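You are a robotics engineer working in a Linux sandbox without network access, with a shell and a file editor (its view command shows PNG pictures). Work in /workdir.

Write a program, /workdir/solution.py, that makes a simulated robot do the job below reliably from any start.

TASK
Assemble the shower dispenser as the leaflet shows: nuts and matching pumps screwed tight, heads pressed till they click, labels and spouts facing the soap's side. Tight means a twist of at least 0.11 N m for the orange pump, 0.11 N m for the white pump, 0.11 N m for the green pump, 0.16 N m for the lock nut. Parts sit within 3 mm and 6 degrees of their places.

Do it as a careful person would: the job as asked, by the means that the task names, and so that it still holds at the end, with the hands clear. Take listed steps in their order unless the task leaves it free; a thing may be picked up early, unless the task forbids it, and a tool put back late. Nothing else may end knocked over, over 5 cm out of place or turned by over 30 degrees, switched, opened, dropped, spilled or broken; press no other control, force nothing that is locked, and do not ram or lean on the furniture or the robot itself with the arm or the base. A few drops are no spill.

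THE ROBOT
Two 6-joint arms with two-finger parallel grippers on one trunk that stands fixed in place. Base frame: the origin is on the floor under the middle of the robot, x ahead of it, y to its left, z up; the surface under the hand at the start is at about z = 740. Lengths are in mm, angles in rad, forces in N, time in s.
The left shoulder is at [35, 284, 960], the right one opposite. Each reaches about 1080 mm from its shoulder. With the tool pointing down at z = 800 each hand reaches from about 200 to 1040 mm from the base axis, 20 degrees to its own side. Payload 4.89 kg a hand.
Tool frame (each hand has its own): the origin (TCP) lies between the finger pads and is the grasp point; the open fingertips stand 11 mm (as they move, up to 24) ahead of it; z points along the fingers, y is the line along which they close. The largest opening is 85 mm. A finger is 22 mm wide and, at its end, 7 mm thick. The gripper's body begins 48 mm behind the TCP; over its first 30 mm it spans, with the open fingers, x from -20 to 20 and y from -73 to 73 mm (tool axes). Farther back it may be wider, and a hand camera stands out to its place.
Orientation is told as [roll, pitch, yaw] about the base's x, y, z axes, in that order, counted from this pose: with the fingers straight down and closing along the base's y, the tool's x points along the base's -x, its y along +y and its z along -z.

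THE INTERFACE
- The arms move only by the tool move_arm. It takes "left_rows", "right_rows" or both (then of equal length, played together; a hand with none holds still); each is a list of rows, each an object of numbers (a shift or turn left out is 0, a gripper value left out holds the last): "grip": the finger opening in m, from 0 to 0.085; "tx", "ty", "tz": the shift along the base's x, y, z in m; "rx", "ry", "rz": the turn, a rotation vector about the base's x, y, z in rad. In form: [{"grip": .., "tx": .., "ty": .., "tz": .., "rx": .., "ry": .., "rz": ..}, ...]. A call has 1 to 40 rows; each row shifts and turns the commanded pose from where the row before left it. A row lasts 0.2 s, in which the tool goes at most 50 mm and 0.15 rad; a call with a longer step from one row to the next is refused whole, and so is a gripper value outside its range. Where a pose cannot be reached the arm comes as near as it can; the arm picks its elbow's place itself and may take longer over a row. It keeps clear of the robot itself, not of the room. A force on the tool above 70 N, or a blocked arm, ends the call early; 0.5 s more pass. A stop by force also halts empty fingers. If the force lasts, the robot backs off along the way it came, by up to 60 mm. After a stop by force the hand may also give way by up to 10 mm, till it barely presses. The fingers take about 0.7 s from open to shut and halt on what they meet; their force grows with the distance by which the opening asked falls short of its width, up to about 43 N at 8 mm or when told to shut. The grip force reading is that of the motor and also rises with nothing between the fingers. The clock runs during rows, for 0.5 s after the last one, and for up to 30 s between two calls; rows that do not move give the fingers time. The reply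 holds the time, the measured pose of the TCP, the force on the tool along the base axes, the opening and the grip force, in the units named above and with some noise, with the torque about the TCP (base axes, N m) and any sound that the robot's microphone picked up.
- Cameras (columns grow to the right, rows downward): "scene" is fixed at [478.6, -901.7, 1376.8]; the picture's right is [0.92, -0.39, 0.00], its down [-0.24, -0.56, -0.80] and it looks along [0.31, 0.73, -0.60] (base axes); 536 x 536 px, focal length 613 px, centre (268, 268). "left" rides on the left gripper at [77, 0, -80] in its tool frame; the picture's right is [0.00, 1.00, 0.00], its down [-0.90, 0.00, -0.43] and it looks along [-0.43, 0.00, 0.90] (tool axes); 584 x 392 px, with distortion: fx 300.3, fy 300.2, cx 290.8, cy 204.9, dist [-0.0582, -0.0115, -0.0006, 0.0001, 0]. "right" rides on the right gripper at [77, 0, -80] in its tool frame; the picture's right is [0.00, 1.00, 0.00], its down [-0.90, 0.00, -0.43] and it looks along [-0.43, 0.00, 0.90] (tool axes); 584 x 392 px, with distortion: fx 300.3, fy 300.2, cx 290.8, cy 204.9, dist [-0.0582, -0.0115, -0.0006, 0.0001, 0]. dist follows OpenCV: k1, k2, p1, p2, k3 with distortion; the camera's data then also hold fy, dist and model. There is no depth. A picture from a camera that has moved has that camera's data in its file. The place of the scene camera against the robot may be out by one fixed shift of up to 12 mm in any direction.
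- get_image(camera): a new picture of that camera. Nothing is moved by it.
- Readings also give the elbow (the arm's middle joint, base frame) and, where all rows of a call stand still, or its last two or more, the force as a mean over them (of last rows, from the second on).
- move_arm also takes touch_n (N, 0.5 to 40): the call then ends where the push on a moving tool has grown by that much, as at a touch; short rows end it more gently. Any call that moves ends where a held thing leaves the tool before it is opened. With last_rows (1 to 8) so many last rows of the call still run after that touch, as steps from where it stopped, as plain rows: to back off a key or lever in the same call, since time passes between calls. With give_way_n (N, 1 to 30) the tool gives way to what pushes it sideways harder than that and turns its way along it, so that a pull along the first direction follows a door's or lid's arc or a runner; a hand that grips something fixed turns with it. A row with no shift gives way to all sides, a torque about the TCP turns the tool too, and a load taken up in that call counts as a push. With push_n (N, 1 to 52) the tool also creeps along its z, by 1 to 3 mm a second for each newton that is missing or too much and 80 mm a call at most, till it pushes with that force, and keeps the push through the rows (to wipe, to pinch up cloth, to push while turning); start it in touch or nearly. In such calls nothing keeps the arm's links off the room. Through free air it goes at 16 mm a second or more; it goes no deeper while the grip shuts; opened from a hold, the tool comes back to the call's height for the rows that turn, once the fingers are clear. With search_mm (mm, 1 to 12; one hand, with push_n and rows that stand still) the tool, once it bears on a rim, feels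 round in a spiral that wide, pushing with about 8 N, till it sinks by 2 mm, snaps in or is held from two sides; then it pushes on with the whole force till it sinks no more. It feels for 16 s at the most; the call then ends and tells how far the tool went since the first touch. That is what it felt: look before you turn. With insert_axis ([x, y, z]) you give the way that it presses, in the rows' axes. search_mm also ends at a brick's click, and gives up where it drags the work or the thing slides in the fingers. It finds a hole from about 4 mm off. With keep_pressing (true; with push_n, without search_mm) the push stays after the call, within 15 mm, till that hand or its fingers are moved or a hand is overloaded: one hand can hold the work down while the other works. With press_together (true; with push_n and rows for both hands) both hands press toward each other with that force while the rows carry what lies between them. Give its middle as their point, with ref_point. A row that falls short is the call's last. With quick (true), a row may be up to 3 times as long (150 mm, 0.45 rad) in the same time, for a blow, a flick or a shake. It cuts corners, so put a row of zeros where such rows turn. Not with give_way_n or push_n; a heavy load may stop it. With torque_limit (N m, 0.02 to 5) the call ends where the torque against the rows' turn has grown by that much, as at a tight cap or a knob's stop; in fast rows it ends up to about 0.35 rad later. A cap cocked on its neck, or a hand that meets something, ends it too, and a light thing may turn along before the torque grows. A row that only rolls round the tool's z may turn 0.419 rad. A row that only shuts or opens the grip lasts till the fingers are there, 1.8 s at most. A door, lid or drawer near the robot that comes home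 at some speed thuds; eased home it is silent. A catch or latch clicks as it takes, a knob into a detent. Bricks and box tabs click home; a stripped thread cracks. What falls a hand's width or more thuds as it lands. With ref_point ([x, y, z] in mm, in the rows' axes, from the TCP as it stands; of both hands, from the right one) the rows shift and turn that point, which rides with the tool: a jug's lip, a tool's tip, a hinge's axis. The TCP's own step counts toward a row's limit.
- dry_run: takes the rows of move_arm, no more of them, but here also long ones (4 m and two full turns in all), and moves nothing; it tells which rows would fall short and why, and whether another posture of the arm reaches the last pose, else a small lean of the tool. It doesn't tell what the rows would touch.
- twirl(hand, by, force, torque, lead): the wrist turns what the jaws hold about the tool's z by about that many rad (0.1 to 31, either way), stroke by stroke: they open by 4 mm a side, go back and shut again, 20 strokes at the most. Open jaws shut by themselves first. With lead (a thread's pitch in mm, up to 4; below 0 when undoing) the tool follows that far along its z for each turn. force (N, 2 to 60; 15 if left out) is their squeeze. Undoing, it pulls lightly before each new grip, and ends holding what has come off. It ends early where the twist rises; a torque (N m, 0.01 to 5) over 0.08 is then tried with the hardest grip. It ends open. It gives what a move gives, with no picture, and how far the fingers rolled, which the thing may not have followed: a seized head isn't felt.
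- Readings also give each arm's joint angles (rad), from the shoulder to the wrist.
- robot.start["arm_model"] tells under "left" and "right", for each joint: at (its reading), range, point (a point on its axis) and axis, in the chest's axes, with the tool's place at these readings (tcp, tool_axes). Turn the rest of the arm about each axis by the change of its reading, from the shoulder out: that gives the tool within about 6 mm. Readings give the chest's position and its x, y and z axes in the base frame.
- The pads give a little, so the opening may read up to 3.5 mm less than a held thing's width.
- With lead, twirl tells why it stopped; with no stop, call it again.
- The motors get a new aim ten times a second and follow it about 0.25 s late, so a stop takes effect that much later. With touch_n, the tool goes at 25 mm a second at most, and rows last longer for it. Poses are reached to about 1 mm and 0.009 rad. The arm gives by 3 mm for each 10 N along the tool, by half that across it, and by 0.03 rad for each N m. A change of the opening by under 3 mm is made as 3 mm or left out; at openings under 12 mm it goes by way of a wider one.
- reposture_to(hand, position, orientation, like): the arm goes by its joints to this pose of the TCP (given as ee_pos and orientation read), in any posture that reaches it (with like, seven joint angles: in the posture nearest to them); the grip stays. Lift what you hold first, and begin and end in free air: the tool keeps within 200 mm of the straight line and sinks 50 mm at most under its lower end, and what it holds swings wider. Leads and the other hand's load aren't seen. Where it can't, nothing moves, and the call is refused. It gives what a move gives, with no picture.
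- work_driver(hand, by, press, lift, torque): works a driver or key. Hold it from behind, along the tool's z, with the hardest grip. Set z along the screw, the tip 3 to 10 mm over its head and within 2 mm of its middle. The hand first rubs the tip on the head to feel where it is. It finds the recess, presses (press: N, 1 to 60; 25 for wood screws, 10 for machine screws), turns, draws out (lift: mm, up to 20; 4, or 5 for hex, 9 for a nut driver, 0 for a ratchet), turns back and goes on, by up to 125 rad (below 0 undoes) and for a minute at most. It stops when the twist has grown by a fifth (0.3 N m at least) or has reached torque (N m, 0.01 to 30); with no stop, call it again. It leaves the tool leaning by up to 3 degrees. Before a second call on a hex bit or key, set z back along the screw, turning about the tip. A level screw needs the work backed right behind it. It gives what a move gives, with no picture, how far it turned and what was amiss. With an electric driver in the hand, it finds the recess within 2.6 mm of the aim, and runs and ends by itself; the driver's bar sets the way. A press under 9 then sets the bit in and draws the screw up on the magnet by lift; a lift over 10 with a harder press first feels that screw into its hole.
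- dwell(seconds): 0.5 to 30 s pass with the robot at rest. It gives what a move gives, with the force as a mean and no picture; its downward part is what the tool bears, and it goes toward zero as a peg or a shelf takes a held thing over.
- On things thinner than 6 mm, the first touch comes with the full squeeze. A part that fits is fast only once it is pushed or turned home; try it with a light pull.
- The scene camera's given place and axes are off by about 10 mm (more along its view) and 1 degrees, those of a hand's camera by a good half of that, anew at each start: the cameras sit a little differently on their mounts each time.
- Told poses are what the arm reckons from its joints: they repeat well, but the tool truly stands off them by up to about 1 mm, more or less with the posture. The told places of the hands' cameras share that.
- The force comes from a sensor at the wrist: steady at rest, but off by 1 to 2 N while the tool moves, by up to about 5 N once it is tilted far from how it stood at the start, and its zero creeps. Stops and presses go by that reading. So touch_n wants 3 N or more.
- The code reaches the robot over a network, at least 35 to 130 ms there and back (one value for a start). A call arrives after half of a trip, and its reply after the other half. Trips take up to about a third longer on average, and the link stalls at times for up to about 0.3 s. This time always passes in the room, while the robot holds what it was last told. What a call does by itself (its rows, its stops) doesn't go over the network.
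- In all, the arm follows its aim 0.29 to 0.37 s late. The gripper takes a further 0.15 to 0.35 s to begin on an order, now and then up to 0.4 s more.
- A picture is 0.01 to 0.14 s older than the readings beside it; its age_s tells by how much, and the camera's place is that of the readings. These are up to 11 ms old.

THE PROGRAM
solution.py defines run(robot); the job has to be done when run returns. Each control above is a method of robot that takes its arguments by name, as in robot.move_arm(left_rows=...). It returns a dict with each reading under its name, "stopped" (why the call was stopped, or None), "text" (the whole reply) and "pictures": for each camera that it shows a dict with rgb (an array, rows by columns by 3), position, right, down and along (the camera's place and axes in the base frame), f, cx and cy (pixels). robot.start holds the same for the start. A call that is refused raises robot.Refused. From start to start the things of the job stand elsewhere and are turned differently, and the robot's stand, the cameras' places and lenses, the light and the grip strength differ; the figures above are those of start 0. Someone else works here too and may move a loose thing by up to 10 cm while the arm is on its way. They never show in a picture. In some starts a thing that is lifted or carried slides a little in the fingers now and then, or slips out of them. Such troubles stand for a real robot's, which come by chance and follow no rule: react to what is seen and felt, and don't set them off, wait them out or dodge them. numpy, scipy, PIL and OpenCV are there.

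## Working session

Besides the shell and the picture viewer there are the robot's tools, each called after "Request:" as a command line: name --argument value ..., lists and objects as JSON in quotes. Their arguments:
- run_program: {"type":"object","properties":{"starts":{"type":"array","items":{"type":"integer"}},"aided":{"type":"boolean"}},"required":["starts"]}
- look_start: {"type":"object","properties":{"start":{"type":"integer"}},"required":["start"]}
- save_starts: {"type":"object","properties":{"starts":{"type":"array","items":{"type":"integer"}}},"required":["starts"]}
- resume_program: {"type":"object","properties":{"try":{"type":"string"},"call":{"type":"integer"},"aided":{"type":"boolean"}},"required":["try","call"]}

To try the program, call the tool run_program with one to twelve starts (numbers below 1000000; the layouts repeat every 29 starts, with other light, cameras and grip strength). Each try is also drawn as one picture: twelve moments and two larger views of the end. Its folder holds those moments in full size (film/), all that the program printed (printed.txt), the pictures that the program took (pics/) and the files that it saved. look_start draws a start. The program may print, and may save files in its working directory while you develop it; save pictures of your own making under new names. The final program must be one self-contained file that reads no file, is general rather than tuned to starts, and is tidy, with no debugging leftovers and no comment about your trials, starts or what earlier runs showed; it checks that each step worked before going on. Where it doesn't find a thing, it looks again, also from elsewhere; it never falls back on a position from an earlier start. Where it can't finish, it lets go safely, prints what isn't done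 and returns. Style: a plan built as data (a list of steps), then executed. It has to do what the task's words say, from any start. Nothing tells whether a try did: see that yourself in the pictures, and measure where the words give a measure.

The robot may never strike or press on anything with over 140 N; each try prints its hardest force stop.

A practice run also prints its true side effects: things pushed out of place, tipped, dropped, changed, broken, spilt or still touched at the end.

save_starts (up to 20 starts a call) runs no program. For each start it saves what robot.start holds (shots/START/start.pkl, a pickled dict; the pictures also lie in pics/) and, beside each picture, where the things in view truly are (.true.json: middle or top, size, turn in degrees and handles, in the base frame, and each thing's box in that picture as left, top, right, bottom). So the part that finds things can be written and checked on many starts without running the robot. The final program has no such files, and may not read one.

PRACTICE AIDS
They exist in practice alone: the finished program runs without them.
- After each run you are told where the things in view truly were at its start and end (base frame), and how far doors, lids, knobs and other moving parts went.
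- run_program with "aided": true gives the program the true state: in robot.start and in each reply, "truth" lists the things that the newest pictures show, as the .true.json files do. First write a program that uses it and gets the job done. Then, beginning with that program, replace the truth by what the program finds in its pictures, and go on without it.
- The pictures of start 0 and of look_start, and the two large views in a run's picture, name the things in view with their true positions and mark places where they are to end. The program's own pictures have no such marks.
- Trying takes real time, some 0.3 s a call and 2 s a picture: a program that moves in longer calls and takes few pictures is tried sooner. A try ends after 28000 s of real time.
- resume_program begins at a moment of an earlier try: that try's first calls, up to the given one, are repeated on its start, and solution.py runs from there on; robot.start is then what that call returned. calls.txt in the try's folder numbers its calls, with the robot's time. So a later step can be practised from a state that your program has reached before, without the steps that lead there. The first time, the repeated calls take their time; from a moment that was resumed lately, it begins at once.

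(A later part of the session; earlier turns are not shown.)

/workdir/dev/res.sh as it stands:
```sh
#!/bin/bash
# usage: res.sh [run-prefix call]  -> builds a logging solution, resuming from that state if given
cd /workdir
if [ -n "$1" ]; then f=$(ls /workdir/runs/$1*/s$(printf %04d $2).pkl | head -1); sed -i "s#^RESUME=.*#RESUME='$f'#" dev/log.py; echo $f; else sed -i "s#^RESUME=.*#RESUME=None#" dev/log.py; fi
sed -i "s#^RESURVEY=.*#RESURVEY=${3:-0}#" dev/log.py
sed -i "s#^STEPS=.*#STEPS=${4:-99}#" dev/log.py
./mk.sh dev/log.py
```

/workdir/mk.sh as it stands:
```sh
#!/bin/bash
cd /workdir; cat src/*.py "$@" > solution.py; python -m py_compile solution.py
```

Request:
resume_program --try "039_start245" --call 181

```text
start 245: the program ran to its end; ended at 696 s after 129 calls; force stops 0; side effects: none; picture: runs/040_start245/film.png
truly, at the start (base frame, mm): shower rack middle [764.0, -69.0, 803.0], turned -90.0 degrees; shampoo bottle middle [785.0, -294.0, 803.0], turned -97.0 degrees; conditioner bottle middle [839.0, -523.0, 803.0], turned -74.0 degrees; body wash bottle middle [629.0, -169.0, 803.0], turned -20.0 degrees; lock bar middle [670.0, 157.0, 754.0], turned -90.0 degrees; teal soap dish middle [928.0, -29.0, 748.0], turned -48.0 degrees; pink soap middle [835.0, 248.0, 751.0], turned 50.0 degrees; orange pump middle [617.0, -336.0, 754.0], turned -129.0 degrees; pump head middle [897.0, 89.0, 750.0], turned -9.0 degrees; white pump middle [857.0, -327.0, 754.0], turned -175.0 degrees; pump head middle [852.0, 111.0, 750.0], turned -174.0 degrees; green pump middle [768.0, -426.0, 754.0], turned -69.0 degrees; pump head middle [740.0, 129.0, 750.0], turned -157.0 degrees; lock nut middle [920.0, -235.0, 747.0],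 turned 65.0 degrees; lock nut middle [627.0, -31.0, 747.0], turned 161.0 degrees; bar rest middle [670.0, 157.0, 746.0], turned -90.0 degrees
truly, at the end (base frame, mm): shower rack middle [764.0, -68.0, 803.0], turned -90.0 degrees; shampoo bottle middle [796.0, 4.0, 809.0], turned -89.0 degrees; conditioner bottle middle [796.0, -68.0, 809.0], turned -90.0 degrees; body wash bottle middle [797.0, -140.0, 809.0], turned -90.0 degrees; lock bar middle [797.0, -68.0, 849.0], turned -89.0 degrees; teal soap dish middle [928.0, -29.0, 748.0], turned -48.0 degrees; pink soap middle [835.0, 248.0, 751.0], turned 50.0 degrees; orange pump middle [617.0, -336.0, 754.0], turned -129.0 degrees; pump head middle [897.0, 89.0, 750.0], turned -9.0 degrees; white pump middle [857.0, -327.0, 754.0], turned -175.0 degrees; pump head middle [852.0, 111.0, 750.0], turned -174.0 degrees; green pump middle [768.0, -426.0, 754.0], turned -69.0 degrees; pump head middle [740.0, 129.0, 750.0], turned -157.0 degrees; lock nut middle [920.0, -235.0, 747.0], turned 65.0 degrees; lock nut middle [614.0, -33.0, 747.0], turned 178.0 degrees
[238] Mishap: the fingers missed the bar
calls 310, real 285s, cpu 52s
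```

```bash
cd /workdir; grep -v "verify\|guess" runs/040_start245/log.txt | cut -c1-180; dev/res.sh 039_start248 380 391 1
```

```text
[230 501s]   tumble bar [654. -91. 746.] [0.38 0.08 0.92] 0.93 [0.51, 0.14]
[230 501s]   tumble nut [614. -32. 743.] [0.44 0.06 0.9 ] 0.9 [0.59, 0.0]
[230 501s] found bar (array([654. , -91.1, 746.4]), 102)
[230 501s] found nut (array([614.2, -32.3, 743.2]), 8)
[230 501s] ===== lay lay the bar at x = 0 mm of the rack
[230 501s] take bar right tilts 0.34 0.31 width 40 to [671. 157. 752.]
[235 547s] measure bar 2 [-0.26  0.55  0.58] [ 0.01 -0.02 -0.  ] 0.94
[237 551s] feel None [-0.22 -0.94  0.07] [ 1.3 -0.3  1.4]
[238 553s] move_arm {} -> [656.5, -81.2, 777.8] [0.182, 0.274, 1.742] 26.8 {'stopped': 'stopped in row 1 (right hand): the held thing left the tool; the commanded pose is now the m
[238 553s] gripped bar 26.8 [-2.2 -0.9  7.3] [ 1.46  1.55 -7.29]
Mishap: the fingers missed the bar
[239 554s] move_arm {} -> [656.6, -81.2, 778.0] [0.182, 0.274, 1.742] 29.5 {'stopped': 'stopped in row 1 (right hand): the held thing left the tool; the commanded pose is now the m
[289 644s] found bar (array([658.2, -90.3, 740. ]), 100)
[289 644s] take bar left tilts 0.0 0.0 width 39.6 to [796. -68. 846.]
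[293 658s] measure bar 2 [-0.47 -0.04  0.  ] [ 0.  0. -0.] 0.94
[295 662s] feel None [0.01 0.17 0.41] [-0.2 -0.9 -0.2]
[296 663s] gripped bar 40.0 [ 0.2 -1.1 -0.3] [ 0.15  0.13 -0.41]
[300 670s]   seen bar [-0.62  0.07  0.74] [-0. -0. -0.] 0.85 apart 0.25 
[302 674s]   seen bar [-0.45  0.07  0.41] [-0. -0. -0.] 0.88 apart 0.18 
[302 674s] measure rack 2 [-0.18 -0.16  0.  ] [0. 0. 0.] 0.87
[304 679s] feel stopped in row 16 (left hand): the force on the tool changed [0.33 0.1  3.  ] [-1.1 -0.3  0.7]
[304 679s] lowered [0.47 0.06 0.  ]
[309 688s] measure rack 2 [ 0.38 -0.07  0.  ] [ 0.  0. -0.] 0.81
[309 688s] inspect bar 2 [0.14 0.58 0.  ] [0. 0. 0.] 0.88 tipped 0.007
/workdir/runs/039_start248/s0380.pkl
```

Request:
resume_program --try "039_start248" --call 391

```text
start 248: the program ran to its end; ended at 1825 s after 175 calls; force stops 0; side effects: none; picture: runs/041_start248/film.png
truly, at the start (base frame, mm): shower rack middle [777.0, -68.0, 803.0], turned -87.0 degrees; shampoo bottle middle [930.0, 8.0, 803.0], turned -37.0 degrees; conditioner bottle middle [837.0, -498.0, 803.0], turned 172.0 degrees; body wash bottle middle [889.0, -336.0, 803.0], turned -148.0 degrees; lock bar middle [659.0, 173.0, 754.0], turned -93.0 degrees; teal soap dish middle [798.0, 202.0, 748.0], turned 88.0 degrees; pink soap middle [938.0, 118.0, 751.0], turned -95.0 degrees; orange pump middle [670.0, -465.0, 754.0], turned 32.0 degrees; pump head middle [949.0, 254.0, 750.0], turned 150.0 degrees; white pump middle [797.0, -430.0, 754.0], turned 147.0 degrees; pump head middle [887.0, 291.0, 750.0], turned -177.0 degrees; green pump middle [625.0, -278.0, 754.0], turned -23.0 degrees; pump head middle [766.0, 290.0, 750.0], turned -40.0 degrees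; lock nut middle [677.0, -499.0, 747.0], turned 153.0 degrees; lock nut middle [949.0, -205.0, 747.0], turned 74.0 degrees; bar rest middle [659.0, 173.0, 746.0], turned -93.0 degrees
truly, at the end (base frame, mm): shower rack middle [777.0, -68.0, 803.0], turned -87.0 degrees; shampoo bottle middle [805.0, 5.0, 809.0], turned -88.0 degrees; conditioner bottle middle [809.0, -66.0, 809.0], turned -88.0 degrees; body wash bottle middle [813.0, -137.0, 809.0], turned -86.0 degrees; lock bar middle [810.0, -65.0, 849.0], turned -87.0 degrees; teal soap dish middle [798.0, 202.0, 748.0], turned 88.0 degrees; pink soap middle [938.0, 118.0, 751.0], turned -95.0 degrees; orange pump middle [805.0, 5.0, 844.0], turned 49.0 degrees; pump head middle [804.0, -138.0, 894.0], turned -89.0 degrees; white pump middle [809.0, -66.0, 844.0], turned -73.0 degrees; pump head middle [800.0, -67.0, 894.0], turned -87.0 degrees; green pump middle [813.0, -137.0, 844.0], turned -95.0 degrees; pump head middle [796.0, 5.0, 894.0], turned -87.0 degrees; lock nut middle [802.0, 60.0, 858.0], turned 164.0 degrees; lock nut middle [816.0, -192.0, 858.0], turned 29.0 degrees
[456] Mishap: the head lay awkwardly
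calls 566, real 412s, cpu 59s
```

```bash
cd /workdir; grep -v "verify\|guess" runs/041_start248/log.txt | cut -c1-180 | head -50
```

```text
[441 1530s]   tumble head [960. 199. 750.] [ 1.   -0.03 -0.05] 0.82 [0.61, 0.06]
[441 1530s] found head (array([959.7, 199.1, 749.9]), 30)
[441 1530s] ===== press press the head at x = 72 mm of the rack
[441 1530s] take head left tilts 0.38 0.38 width 24 to [652.  -1. 753.]
[445 1570s] measure head 2 [ 1.71 -0.66 -0.89] [-0.21 -0.18  0.06] 0.7
[447 1574s] feel None [ 0.09 -0.3   0.52] [-0.1 -2.5  1.1]
[448 1576s] gripped head 23.5 [ 0.4 -2.   3.9] [-0.3  -0.35 -0.89]
[452 1586s]   seen head [ 0.62 -0.15 -0.17] [-0.   -0.03 -0.01] 0.66 apart 0.19 
[454 1590s] feel stopped in row 8 (left hand): the force on the tool changed  [ 0.18 -0.25  1.61] [ 0.1 -2.2  1.4]
Mishap: the head lay awkwardly
[508 1693s] found head (array([654.6,  -0.5, 752.2]), 20)
[508 1693s] take head left tilts 0.12 0.83 width 16.5 to [665.   1. 920.]
[512 1714s] measure head 2 [ 0.3  -0.05 -0.74] [-0.11  0.08 -0.02] 0.94
[514 1718s] feel None [-0.23  0.    0.51] [-1.9 -1.8  0.7]
[515 1720s] gripped head 16.8 [-2.1 -1.9  0.8] [ 0.24 -0.23 -0.45]
[519 1725s]   seen head [-0.21 -0.01 -1.81] [-0.   -0.01  0.01] 1.0 apart 1.31 SLID
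[522 1735s] feel None [ 0.12 -0.02  0.53] [ 1.3  2.5 -0.5]
[523 1738s] gripped head 22.1 [0.6 2.5 0.8] [-0.33  0.53 -0.41]
[531 1753s]   seen head [-0.26 -0.24  0.23] [ 0.    0.01 -0.01] 0.78 apart 0.15 
[533 1757s] feel stopped in row 8 (right hand): the force on the tool changed [0.02 0.59 4.19] [ 2.   0.6 -0.3]
[535 1761s] take head right tilts 0.0 0.0 width 23.8 to [ 812. -138.  884.]
[539 1770s] measure head 2 [0.49 1.1  0.  ] [ 0.    0.   -0.27] 0.82
[541 1774s] feel None [0.41 0.15 0.56] [0.4 0.5 1.6]
[542 1775s] gripped head 23.5 [0.6 0.6 1.5] [-0.36  0.24 -0.56]
[546 1783s]   seen head [0.44 0.08 0.08] [-0.  0. -0.] 0.81 apart 0.33 
[548 1786s]   seen head [ 0.35 -0.03  0.05] [0.   0.01 0.  ] 0.85 apart 0.21 
[548 1786s] measure rack 2 [ 0.75 -0.02  0.  ] [0. 0. 0.] 0.89
[548 1786s] mate [-0.22 -0.11  0.  ] 0.71
[550 1790s] feel stopped in row 10 (right hand): the force on the tool change [-0.16  0.26  8.8 ] [ 0.2 -0.2 -0.1]
[550 1790s] lowered [-0.18  0.37  5.8 ]
[551 1792s] push 15 [ 812.8 -137.6  919.4] 1.8 [-2.3 -1.6 13.2] None
[552 1794s] move_arm {'push_n': 25} -> [812.8, -137.7, 914.6] [-0.005, 0.004, 2.704] 23.5 {'heard': 'snap'}
[552 1794s] push 25 [ 812.8 -137.7  914.6] 6.6 [-2.8 -1.2 18.6] snap
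[557 1803s] feel stopped in row 10 (right hand): the force on the tool change [-0.1  0.1  6.3] [0.5 0.1 2.1]
[558 1805s] push 15 [ 812.4 -137.4  927.4] 0.2 [-0.8 -0.1 14.3] None
[559 1806s] push 25 [ 812.7 -137.4  927.3] 0.5 [-3.2 -1.2 24.5] None
[560 1808s] push 35 [ 812.9 -137.2  927.3] 0.7 [-5.5 -1.9 35. ] None
[565 1818s] measure rack 2 [ 0.05 -0.04  0.  ] [ 0.  0. -0.] 0.81
[565 1818s] inspect head 2 [-0.42  0.78  0.  ] [ 0.    0.   -0.04] 0.86 tipped 0.017
```

```bash
cd /workdir; ls; cat mk.sh; cat dev/res.sh; cat dev/all.sh; wc -l src/*.py
```

```text
__pycache__
dev
mk.sh
pics
runs
shots
solution.py
src
src_old1
src_old2
src_old3
src_old4
start0
tab.py
#!/bin/bash
cd /workdir; cat src/*.py "$@" > solution.py; python -m py_compile solution.py
#!/bin/bash
# usage: res.sh [run-prefix call]  -> builds a logging solution, resuming from that state if given
cd /workdir
if [ -n "$1" ]; then f=$(ls /workdir/runs/$1*/s$(printf %04d $2).pkl | head -1); sed -i "s#^RESUME=.*#RESUME='$f'#" dev/log.py; echo $f; else sed -i "s#^RESUME=.*#RESUME=None#" dev/log.py; fi
sed -i "s#^RESURVEY=.*#RESURVEY=${3:-0}#" dev/log.py
sed -i "s#^STEPS=.*#STEPS=${4:-99}#" dev/log.py
./mk.sh dev/log.py
#!/bin/bash
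# usage: all.sh script ; runs it on all survey folders, two at a time
export OMP_NUM_THREADS=1 OPENBLAS_NUM_THREADS=1; cd /workdir
L=($(ls runs | grep -E '^0(19|20|21)_' | sort -t t -k3 -n))
python $1 ${L[@]:0:15} > /tmp/a.txt 2>&1 & python $1 ${L[@]:15} > /tmp/b.txt 2>&1; wait; cat /tmp/a.txt /tmp/b.txt
   100 src/a_geom.py
   100 src/b_kin.py
   107 src/c_solid.py
    63 src/d_parts.py
   219 src/e_view.py
    79 src/f_calib.py
   210 src/g_world.py
   255 src/g_z_find.py
   177 src/h_hand.py
   276 src/i_plan.py
   549 src/k_job.py
  2135 total
```

```bash
cd /workdir; cp -r src src_old5; dev/res.sh; time dev/all.sh dev/dry.py 2>&1 | tail -70
```

```text
0 18s | oB:r wB:r gB:r bar:r nut:r nut:r oP:r wP:r wP:r gP:r head:l head:l head:r head:l head:r dish:l soap:r
1 18s | oB:r wB:r gB:r bar:r nut:l nut:r oP:r wP:r gP:r head:l head:r head:l head:r dish:l soap:r soap:l
2 22s | oB:r wB:r gB:r bar:r nut:l nut:r oP:r wP:r gP:r gP:r head:l head:l head:r head:l head:r dish:l soap:l soap:l
3 22s | oB:r wB:r gB:r bar:l nut:l nut:r oP:l wP:r wP:r gP:r gP:r head:l head:l head:l dish:l soap:l
4 21s | oB:r wB:r gB:r bar:r nut:r wP:r nut:r oP:r wP:r gP:r gP:l head:l head:r head:l head:r dish:l soap:l
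5 20s | oB:r wB:r gB:l bar:r nut:r nut:l nut:r oP:r wP:r gP:r head:l head:l head:l head:r dish:l soap:l
6 22s | oB:l wB:r gB:r bar:r nut:l nut:r oP:r oP:r wP:r wP:r gP:r head:l head:l head:l dish:l soap:l soap:l
7 30s | oB:r wB:r gB:r bar:r PULL63 head:l nut:l soap:r nut:l nut:l nut:r nut:r oP:r oP:l wP:l wP:r gP:r head:r head:l head:r head:l head:r dish:l soap:r soap:l
8 18s | oB:r wB:r gB:r bar:r nut:r nut:r oP:r wP:r wP:r gP:r head:l head:r head:l head:r dish:r soap:l
9 19s | oB:r wB:r gB:r bar:r nut:l nut:r oP:r wP:r wP:l gP:r head:l head:l head:l head:r dish:l soap:l
10 20s | oB:r wB:r gB:r bar:r nut:l nut:r nut:r oP:l wP:r gP:r head:l head:r head:l head:r head:r dish:l soap:l
11 21s | oB:r wB:r gB:r bar:r nut:l nut:r oP:r wP:r wP:l gP:r gP:l head:l head:l head:r head:r head:r dish:l soap:l
12 20s | oB:r wB:r gB:r bar:r nut:r nut:r oP:r oP:l wP:r gP:r head:l head:l head:r head:l head:r dish:l soap:l
13 27s | oB:r wB:r gB:r bar:r nut:l nut:r oP:r oP:l wP:r wP:l gP:r gP:l head:l head:l head:r head:l head:r dish:r dish:l soap:l
14 19s | oB:r wB:r gB:r bar:r nut:r nut:r oP:r wP:r wP:r gP:r head:r head:l head:r head:l head:r dish:l soap:l
15 19s | oB:l wB:r gB:r bar:r nut:l nut:r oP:r oP:r wP:r gP:r head:r head:l head:r head:r head:r dish:l soap:r
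16 19s | oB:l wB:r gB:r bar:r nut:r nut:r nut:r oP:r oP:l wP:r gP:r head:l head:l head:r head:l head:r dish:l soap:l
17 26s | oB:r wB:r gB:r NOVIEW bar:l PULL35 nut:r nut:r NOVIEW oP:r wP:r gP:r head:l head:l head:l dish:l soap:l
18 19s | oB:r wB:r gB:r bar:r nut:r nut:r oP:r oP:l wP:r gP:l head:l head:r head:r dish:l soap:r
19 17s | oB:r wB:r gB:r bar:r nut:r nut:r oP:r wP:r gP:r head:r head:r head:l head:r dish:l soap:l
20 19s | oB:r wB:r gB:r bar:r nut:r nut:r oP:r oP:l wP:r gP:r head:l head:l head:r head:r head:r dish:l soap:l
21 21s | oB:r wB:r gB:r bar:r nut:l nut:r oP:r oP:r wP:r wP:r gP:l head:l head:l head:r head:r dish:l soap:l
22 23s | oB:l wB:r gB:r bar:r nut:l nut:r nut:r oP:r oP:r wP:r wP:r gP:r gP:r head:l head:l head:l dish:l soap:l
23 25s nut:r | oB:r wB:r gB:r bar:r nut:r nut:r oP:r oP:l wP:r wP:l gP:r gP:l head:l head:l head:r head:l head:r dish:l soap:r
24 23s | oB:r wB:r gB:r bar:r nut:r nut:l nut:r nut:r oP:r wP:r gP:l gP:l head:l head:l head:l head:r dish:l soap:l
25 22s soap:r | oB:r wB:r gB:r bar:r nut:l nut:l nut:r oP:r wP:r gP:r gP:r head:l head:l head:r head:l head:r dish:l soap:l
26 20s | oB:l wB:r gB:r bar:r nut:l nut:r oP:r wP:l gP:r gP:l head:l head:l head:l head:r dish:l soap:l soap:r
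27 22s | oB:r wB:r gB:l bar:r nut:l nut:r nut:r oP:r oP:r wP:r wP:l gP:r head:l head:r head:l head:r dish:l soap:l
28 17s | oB:r wB:r gB:r bar:r nut:r nut:r oP:r wP:r gP:r head:l head:r head:l head:r dish:l soap:r
real	5m16.773s
user	10m2.780s
sys	0m2.042s
```

```bash
cd /workdir; cat src/a_geom.py src/b_kin.py src/c_solid.py src/d_parts.py
```

```text
"""Assembles the shower dispenser of the leaflet with two arms and their hand cameras.

Lengths are in mm, angles in rad, forces in N. A pose is a 4 x 4 matrix in the base frame.
"""
import itertools
from dataclasses import dataclass, replace
from functools import partial

import cv2
import numpy as np
from scipy import ndimage
from scipy.optimize import least_squares
from scipy.spatial import ConvexHull
from scipy.spatial.distance import cdist
from scipy.spatial.transform import Rotation

HANDS = ("left", "right")
TABLE = 740.0
OPEN = 85.0
UP = np.array([0.0, 0.0, 1.0])


class Failed(Exception):
    """A step did not work."""


# ---------------------------------------------------------------- poses

def shift(x=0.0, y=0.0, z=0.0):
    pose = np.eye(4)
    pose[:3, 3] = x, y, z
    return pose


def turn(x=0.0, y=0.0, z=0.0):
    """The pose that turns by the rotation vector (x, y, z)."""
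    pose = np.eye(4)
    pose[:3, :3] = cv2.Rodrigues(np.array([x, y, z], float))[0]
    return pose


def inverse(pose):
    result = np.eye(4)
    result[:3, :3] = pose[:3, :3].T
    result[:3, 3] = -pose[:3, :3].T @ pose[:3, 3]
    return result


def carry(pose, points):
    return np.asarray(points, float) @ pose[:3, :3].T + pose[:3, 3]


def carry_spheres(poses, spheres):
    """The spheres (x, y, z, radius) at each of these poses."""
    poses = np.asarray(poses).reshape(-1, 4, 4)
    centres = spheres[:, :3] @ poses[:, :3, :3].transpose(0, 2, 1) + poses[:, None, :3, 3]
    return np.concatenate([centres, np.broadcast_to(spheres[:, 3:], (*centres.shape[:2], 1))], 2)


def rotation_between(start, end):
    return Rotation.from_matrix(end[:3, :3] @ start[:3, :3].T).as_rotvec()


def distance(a, b):
    return float(np.linalg.norm(a[:3, 3] - b[:3, 3]))


def yaw_of(pose):
    return float(np.arctan2(pose[1, 0], pose[0, 0]))


def wrap(angle):
    return (angle + np.pi) % (2 * np.pi) - np.pi


def unit(vectors):
    vectors = np.asarray(vectors, float)
    return vectors / np.maximum(np.linalg.norm(vectors, axis=-1, keepdims=True), 1e-9)


def between(start, end, share):
    pose = turn(*rotation_between(start, end) * share) @ start
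    pose[:3, 3] = start[:3, 3] + (end - start)[:3, 3] * share
    return pose


def levelled(pose, middle):
    """The pose turned about this point of its frame till the axis that is most nearly upright is so."""
    axis = pose[:3, abs(pose[2, :3]).argmax()]
    pivot = carry(pose, middle)
    return shift(*pivot) @ turn(*np.cross(axis * np.sign(axis[2]), UP)) @ shift(*-pivot) @ pose


def line(start, end, step=20.0, angle=0.1):
    """Poses along the straight line from start (left out) to end."""
    count = int(max(distance(start, end) / step, np.linalg.norm(rotation_between(start, end)) / angle)) + 1
    return [between(start, end, number / count) for number in range(1, count + 1)]


DOWN = turn(y=np.pi)  # the tool at orientation [0, 0, 0]


# ---------------------------------------------------------------- the arms' kinematics

class Kinematics:
    """One arm with its elbow up. Its joints: heading, shoulder, elbow, pitch, swing, roll."""

    def __init__(self, model, chest):
        points = np.array(model["point"]) + chest
        lateral = unit(model["axis"][1])
        self.base = points[0]
        self.offset = (points[5] - points[0]) @ lateral
        self.upper_offset = (points[1] - points[0]) @ lateral
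        self.fore_offset = (points[3] - points[0]) @ lateral
        self.upper = np.linalg.norm(np.cross(points[3] - points[1], lateral))
        self.fore = np.linalg.norm(np.cross(points[4] - points[3], lateral))
        wrist = np.array(model["axis"][5])
        self.link = abs((points[6] - points[5]) @ wrist)
        self.hand = np.linalg.norm(np.cross(np.array(model["tcp"]) + chest - points[5], wrist))
        self.roll_limit = model["range"][6][1] - 0.08

    def joints(self, poses):
        """Joint angles for a stack of tool poses, and which poses are well within reach."""
        poses = np.asarray(poses).reshape(-1, 4, 4)
        along = poses[:, :3, 2]
        wrist = poses[:, :3, 3] - self.hand * along - self.base
        radius = np.sqrt(np.maximum(wrist[:, 0] ** 2 + wrist[:, 1] ** 2 - self.offset ** 2, 1.0))
        heading = np.arctan2(wrist[:, 1], wrist[:, 0]) - np.arctan2(self.offset, radius)
        forward, lateral = self._plane(heading)
        link = unit(np.cross(along, lateral))
        pitch = np.arctan2(link[:, 2], (link * forward).sum(1))
        swing = np.arcsin(np.clip((along * lateral).sum(1), -1, 1))
        out, up = radius - self.link * np.cos(pitch), wrist[:, 2] - self.link * np.sin(pitch)
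        cosine = (out ** 2 + up ** 2 - self.upper ** 2 - self.fore ** 2) / (2 * self.upper * self.fore)
        elbow = np.arccos(np.clip(cosine, -1, 1))
        shoulder = np.arctan2(out, up) - np.arctan2(self.fore * np.sin(elbow),
                                                    self.upper + self.fore * np.cos(elbow))
        roll = np.arctan2((poses[:, :3, 1] * link).sum(1), -(poses[:, :3, 0] * link).sum(1))
        fine = ((elbow > 0.22) & (elbow < 2.65) & (abs(swing) < 1.15) & (abs(roll) < self.roll_limit)
                & (pitch > -1.0) & (pitch < 1.5))
        return np.stack([heading, shoulder, elbow, pitch, swing, roll], 1), fine

    def poses(self, joints):
        return self._chain(joints)[0]

    def within_reach(self, pose):
        """The pose, rolled back and shifted toward the arm's base, or from it, as far as it takes."""
        roll = self.joints(pose)[0][0, 5]
        pose = pose @ turn(z=np.clip(roll, 0.02 - self.roll_limit, self.roll_limit - 0.02) - roll)
        inward = unit((self.base - pose[:3, 3]) * (1, 1, 0))
        tries = [shift(*inward * step) @ pose for step in sorted(range(-100, 200, 4), key=abs)]
        return tries[self.joints(tries)[1].argmax()]

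    def sweep(self, start, end):
        """Poses from start (left out) to end, a row apart, along which all joints turn evenly."""
        ends = self.joints([start, end])[0]
        path = self.poses(np.linspace(*ends, 41))
        moves = np.linalg.norm(np.diff(path[:, :3, 3], axis=0), axis=1)
        turns = [np.linalg.norm(rotation_between(a, b)) for a, b in zip(path, path[1:])]
        count = int(np.ceil(40 * max(moves.max() / 40, max(turns) / 0.135)))
        return list(self.poses(np.linspace(*ends, max(count, 1) + 1))[1:-1]) + [end]

    def bulk(self, joints):
        """Spheres that cover the arm from shoulder to flange: centres per posture, and radii."""
        _, ends = self._chain(joints)
        centres, radii = [], []
        for start, end, radius, count in ends:
            for share in np.linspace(0, 1, count):
                centres.append(start + (end - start) * share)
                radii.append(radius)
        return np.stack(centres, 1), np.array(radii)

    @staticmethod
    def _plane(heading):
        cos, sin, zero = np.cos(heading), np.sin(heading), np.zeros_like(heading)
        return np.stack([cos, sin, zero], 1), np.stack([-sin, cos, zero], 1)

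    def _chain(self, joints):
        heading, shoulder, elbow, pitch, swing, roll = np.asarray(joints).reshape(-1, 6).T
        forward, lateral = self._plane(heading)

        def sloped(angle):
            return forward * np.sin(angle)[:, None] + UP * np.cos(angle)[:, None]

        knee = self.base + self.upper * sloped(shoulder)
        tip = knee + self.fore * sloped(shoulder + elbow)
        link = sloped(np.pi / 2 - pitch)
        wrist = tip + self.offset * lateral + self.link * link
        along = np.cross(lateral, link) * np.cos(swing)[:, None] + lateral * np.sin(swing)[:, None]
        side = np.cross(link, along)
        poses = np.tile(np.eye(4), (len(heading), 1, 1))
        poses[:, :3, 1] = side * np.cos(roll)[:, None] + link * np.sin(roll)[:, None]
        poses[:, :3, 2] = along
        poses[:, :3, 0] = np.cross(poses[:, :3, 1], along)
        poses[:, :3, 3] = wrist + self.hand * along
        inward = np.sign(self.offset) * lateral
        upper, fore, outer = (lateral * o for o in (self.upper_offset, self.fore_offset, self.offset))
        return poses, [(self.base + upper, knee + upper, 62, 7), (knee + fore, tip + fore, 48, 8),
                       (tip + fore - 25 * inward, tip + outer, 46, 4),
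                       (tip + outer - 25 * link, wrist, 46, 4), (wrist - 25 * along, wrist + 100 * along, 45, 5)]


# ---------------------------------------------------------------- shapes

FAR = 25.0  # larger gaps are all alike


def outline(length, width, corner, z, x=0.0, y=0.0):
    """A closed rectangle with round corners, level at height z."""
    points = []
    for quarter, (sx, sy) in enumerate(((1, 1), (-1, 1), (-1, -1), (1, -1))):
        for angle in (quarter + np.linspace(0, 1, 7 if corner else 1)) * np.pi / 2:
            points.append((x + sx * (length / 2 - corner) + corner * np.cos(angle),
                           y + sy * (width / 2 - corner) + corner * np.sin(angle), z))
    return np.array(points + points[:1])


def ring(diameter, z, x=0.0, y=0.0):
    return outline(diameter, diameter, diameter / 2, z, x, y)


class Solid:
    """An upright block with round corners and, by `edge`, a rounded top and bottom."""

    def __init__(self, length, width, bottom, top, corner=0.0, edge=0.0, x=0.0, y=0.0, colour=None, traced=True,
                 blends=False):
        self.middle = np.array([x, y, (bottom + top) / 2])
        self.half = np.array([length, width, top - bottom]) / 2
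        self.corner, self.colour = corner, colour
        self.traced = traced  # its outline shows as an edge
        self.blends = blends  # it looks like the table, and things may lie on it
        layers = []
        for angle in np.linspace(0, np.pi / 2, 4 if edge else 1):
            inset, rise = edge * (1 - np.cos(angle)), edge * (1 - np.sin(angle))
            for z in (bottom + rise, top - rise):
                layers.append(outline(length - 2 * inset, width - 2 * inset, max(corner - inset, 0), z, x, y))
        self.points = np.unique(np.vstack(layers).round(4), axis=0)
        self.faces = np.unique(ConvexHull(self.points).equations.round(3), axis=0)

    def gap(self, points):
        """The signed distance of points, given in the solid's frame."""
        def outside(a, b):
            return np.hypot(a.clip(0), b.clip(0)) + np.maximum(a, b).clip(max=0)

        x, y, z = np.moveaxis(abs(points - self.middle) - self.half, -1, 0)
        return outside(outside(x + self.corner, y + self.corner) - self.corner, z)

    def samples(self):
        """Points that fill the solid evenly."""
        axes = [np.linspace(-half, half, int(half / 7) + 2) for half in self.half]
        grid = np.stack(np.meshgrid(*axes), -1).reshape(-1, 3)
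        return self.middle + grid - unit(grid * (1, 1, 0)) * self.gap(self.middle + grid).clip(0)[:, None]

    def hides(self, eye, points):
        """Which points lie behind or inside this solid as seen from the eye."""
        rays = points - eye
        radius = np.linalg.norm(self.half)
        near = np.flatnonzero(np.linalg.norm(np.cross(unit(rays), self.middle - eye), axis=1) < radius)
        hidden = np.zeros(len(points), bool)
        if len(near):
            speed = rays[near] @ self.faces[:, :3].T
            speed[abs(speed) < 1e-9] = 1e-9
            time = -(self.faces[:, :3] @ eye + self.faces[:, 3] + 0.35) / speed
            enter = np.where(speed < 0, time, 0).max(1)
            hidden[near] = enter < np.where(speed > 0, time, 1).min(1).clip(max=1)
        return hidden


def cylinder(diameter, bottom, top, **more):
    return Solid(diameter, diameter, bottom, top, corner=diameter / 2, **more)


class Shape:
    """Solids, and the curves on them that show as edges besides their outlines."""

    def __init__(self, solids, curves=()):
        self.solids, self.curves = solids, curves
        corners = np.vstack([solid.points for solid in solids])
        self.low, self.high = corners.min(0), corners.max(0)
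        self.middle = (self.low + self.high) / 2
        self.points = np.vstack([solid.samples() for solid in solids])
        self.spheres = np.pad(self.points, ((0, 0), (0, 1)))
        self.radii = np.linalg.norm(np.cross((corners - self.middle)[:, None], np.eye(3)), axis=-1).max(0)
        self.flip = shift(*solids[0].middle) @ turn(y=np.pi) @ shift(*-solids[0].middle)  # end for end
        self.colours = {colour for solid in solids for colour in (solid.colour or "").split()}

    def skin(self, count, random):
        """Points spread over the surface, counted from the middle, and the normals there."""
        hulls = [ConvexHull(solid.points) for solid in self.solids]
        corners = np.vstack([hull.points[hull.simplices] for hull in hulls]) - self.middle
        areas = np.linalg.norm(np.cross(corners[:, 1] - corners[:, 0], corners[:, 2] - corners[:, 0]), axis=1)
        chosen = np.searchsorted(np.cumsum(areas), (np.arange(count) + 0.5) / count * areas.sum())
        return (np.einsum("nk,nkj->nj", random.dirichlet(np.ones(3), count), corners[chosen]),
                np.vstack([hull.equations[:, :3] for hull in hulls])[chosen])

    def gaps(self, pose, spheres):
        """How far each sphere is from the shape at this pose; FAR where it is nowhere near."""
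        gaps = np.full(len(spheres), FAR)
        corners = carry(pose, list(itertools.product(*zip(self.low, self.high))))
        near = np.arange(len(spheres))
        for axis in (1, 0, 2):
            at, reach = spheres[near, axis], spheres[near, 3] + FAR
            near = near[(at > corners[:, axis].min() - reach) & (at < corners[:, axis].max() + reach)]
        if len(near):
            local = carry(inverse(pose), spheres[near, :3])
            gaps[near] = np.min([solid.gap(local) for solid in self.solids], 0) - spheres[near, 3]
        return gaps


# The rack's frame: x along the pockets, the tray toward -y, the origin on the table under the middle pocket.
PITCH, POST, FLOOR, TRAY = 72.0, 126.0, 6.0, -66.0
SHOULDER, BOTTLE_TOP, STUD_TOP, BAR_THICKNESS = 100.0, 126.0, 125.3, 5.0
NUT_SEAT, PUMP_SEAT, HEAD_SEAT, SOAP_SEAT = 111.0, 126.5, 143.7, 10.3
COLLAR = 14.2  # the radius of a pump's collar


def rack_shape():
    solids = [Solid(280, 66, 0, 5.5, y=2.4, colour="steel", traced=False),
              Solid(99.7, 69, 0, 5.5, y=-65.1, colour="steel", traced=False),
              Solid(280, 1.8, 5.5, 65.6, y=34.7, traced=False)]
    rim = [(140, 33.8), (140, -30.6), (49.8, -30.6), (49.8, -99.6), (0, -99.6)]
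    lip = [(12, 28.1), (38.5, 28.1), (38.5, -28.1), (12, -28.1), (12, -31.1), (41.5, -31.1), (41.5, 31.1), (12, 31.1)]
    curves = [outline(280, 1.8, 0, 65.6, y=34.7), outline(200.4, 56.4, 0, 21.1)]
    for side in (-1, 1):
        solids += [cylinder(11.5, 5.5, 106.5, x=side * POST), cylinder(5.8, 106.5, STUD_TOP, x=side * POST),
                   Solid(200.4, 3, 5.5, 21.1, y=side * 26.7, traced=False),
                   Solid(3, 62.2, 5.5, 12.1, x=side * 40, y=TRAY, traced=False)]
        curves += [np.array([(side * 140, 33.8, 65.6)] + [(side * x, y, 5.5) for x, y in rim]),
                   np.array([(side * x, TRAY + y, 12.1) for x, y in lip + lip[:1]]),
                   outline(15.6, 50.4, 0, 21.1, side * PITCH / 2)]
    for x in (-PITCH, 0, PITCH):
        curves.append(outline(50.4, 50.4, 0, 21.1, x))
        solids += [Solid(3, 50.4, 5.5, 21.1, x=x + side * 26.7, traced=False) for side in (-1, 1)]
    return Shape(solids, curves)


def bottle_shape(colour):
    """The label is on the face toward -y."""
    return Shape([Solid(47.2, 47.2, 0, SHOULDER, corner=4.5, edge=3, colour=colour + " black"),
                  cylinder(22, SHOULDER, BOTTLE_TOP)], [ring(16.5, BOTTLE_TOP), ring(22, BOTTLE_TOP)])


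def pump_shape(colour):
    """The origin is the middle of the collar, the stem points along z."""
    return Shape([cylinder(2 * COLLAR, -8.9, 8.9, edge=1, colour=colour), cylinder(13.6, 8.9, 17, colour=colour),
                  cylinder(7.5, 17, 25.7, edge=1.5, colour=colour), cylinder(10, -25, -8.9, colour="white"),
                  cylinder(5, -71, -25, colour="white")])


RACK = rack_shape()
BAR = Shape([Solid(279.5, 39.6, 0, BAR_THICKNESS, corner=8, colour="black")],
            [ring(25.3, BAR_THICKNESS, x) for x in (-PITCH, 0, PITCH)]
            + [ring(7.8, BAR_THICKNESS, x) for x in (-POST, POST)])
BAR_REST = Shape([Solid(85, 14, 0, 12)] + [Solid(11, 60, 0, 12, x=x) for x in (-37, 37)])
NUT = Shape([cylinder(23.5, 4, 14, colour="steel", traced=False), cylinder(14, 0, 4, traced=False)],
            [ring(22.8, 14), ring(6, 14), ring(22.4, 4), ring(6, 0)])
HEAD = Shape([cylinder(23.8, 11, 20.8, edge=1.5, colour="black"), cylinder(16.5, 0, 11, colour="black"),
              Solid(6.8, 21.6, 13.2, 20, corner=1, edge=1, y=-18.8, colour="black")])  # the spout points to -y
DISH = Shape([Solid(74.2, 53.6, 3, 16, corner=8, colour="teal"), Solid(70, 50, 0, 3, corner=6, traced=False)],
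             [outline(69, 48.5, 5.5, 16)])
SOAP = Shape([Solid(60.8, 39.2, 0, 21.5, corner=5.8, edge=4, colour="pink")])
HOLDER = Shape([Solid(189.5, 46.5, 69, 74, corner=6), Solid(189.5, 69.5, 0, 6.5, corner=2, blends=True)]
               + [Solid(7.5, 46.5, 6.5, 69, x=x) for x in (-90, 90)]
               + [cylinder(16, 72, 73.5, x=x, colour="creased", traced=False) for x in (-60, 0, 60)],
               [ring(14, 74, x) for x in (-60, 0, 60)])

# What nuts, pumps and heads go onto, each in the frame of the part when it is home.
STUD = Shape([cylinder(5.8, 0.5, 14.3)], [ring(5.8, 14.3)])
NECK = Shape([cylinder(22, -15, 5.5)], [ring(16.5, 5.5), ring(22, 5.5)])
STEM = Shape([cylinder(2 * COLLAR, -26.1, -8.3, edge=1), cylinder(13.6, -8.3, -0.2), cylinder(7.5, -0.2, 8.5, edge=1.5)])
```

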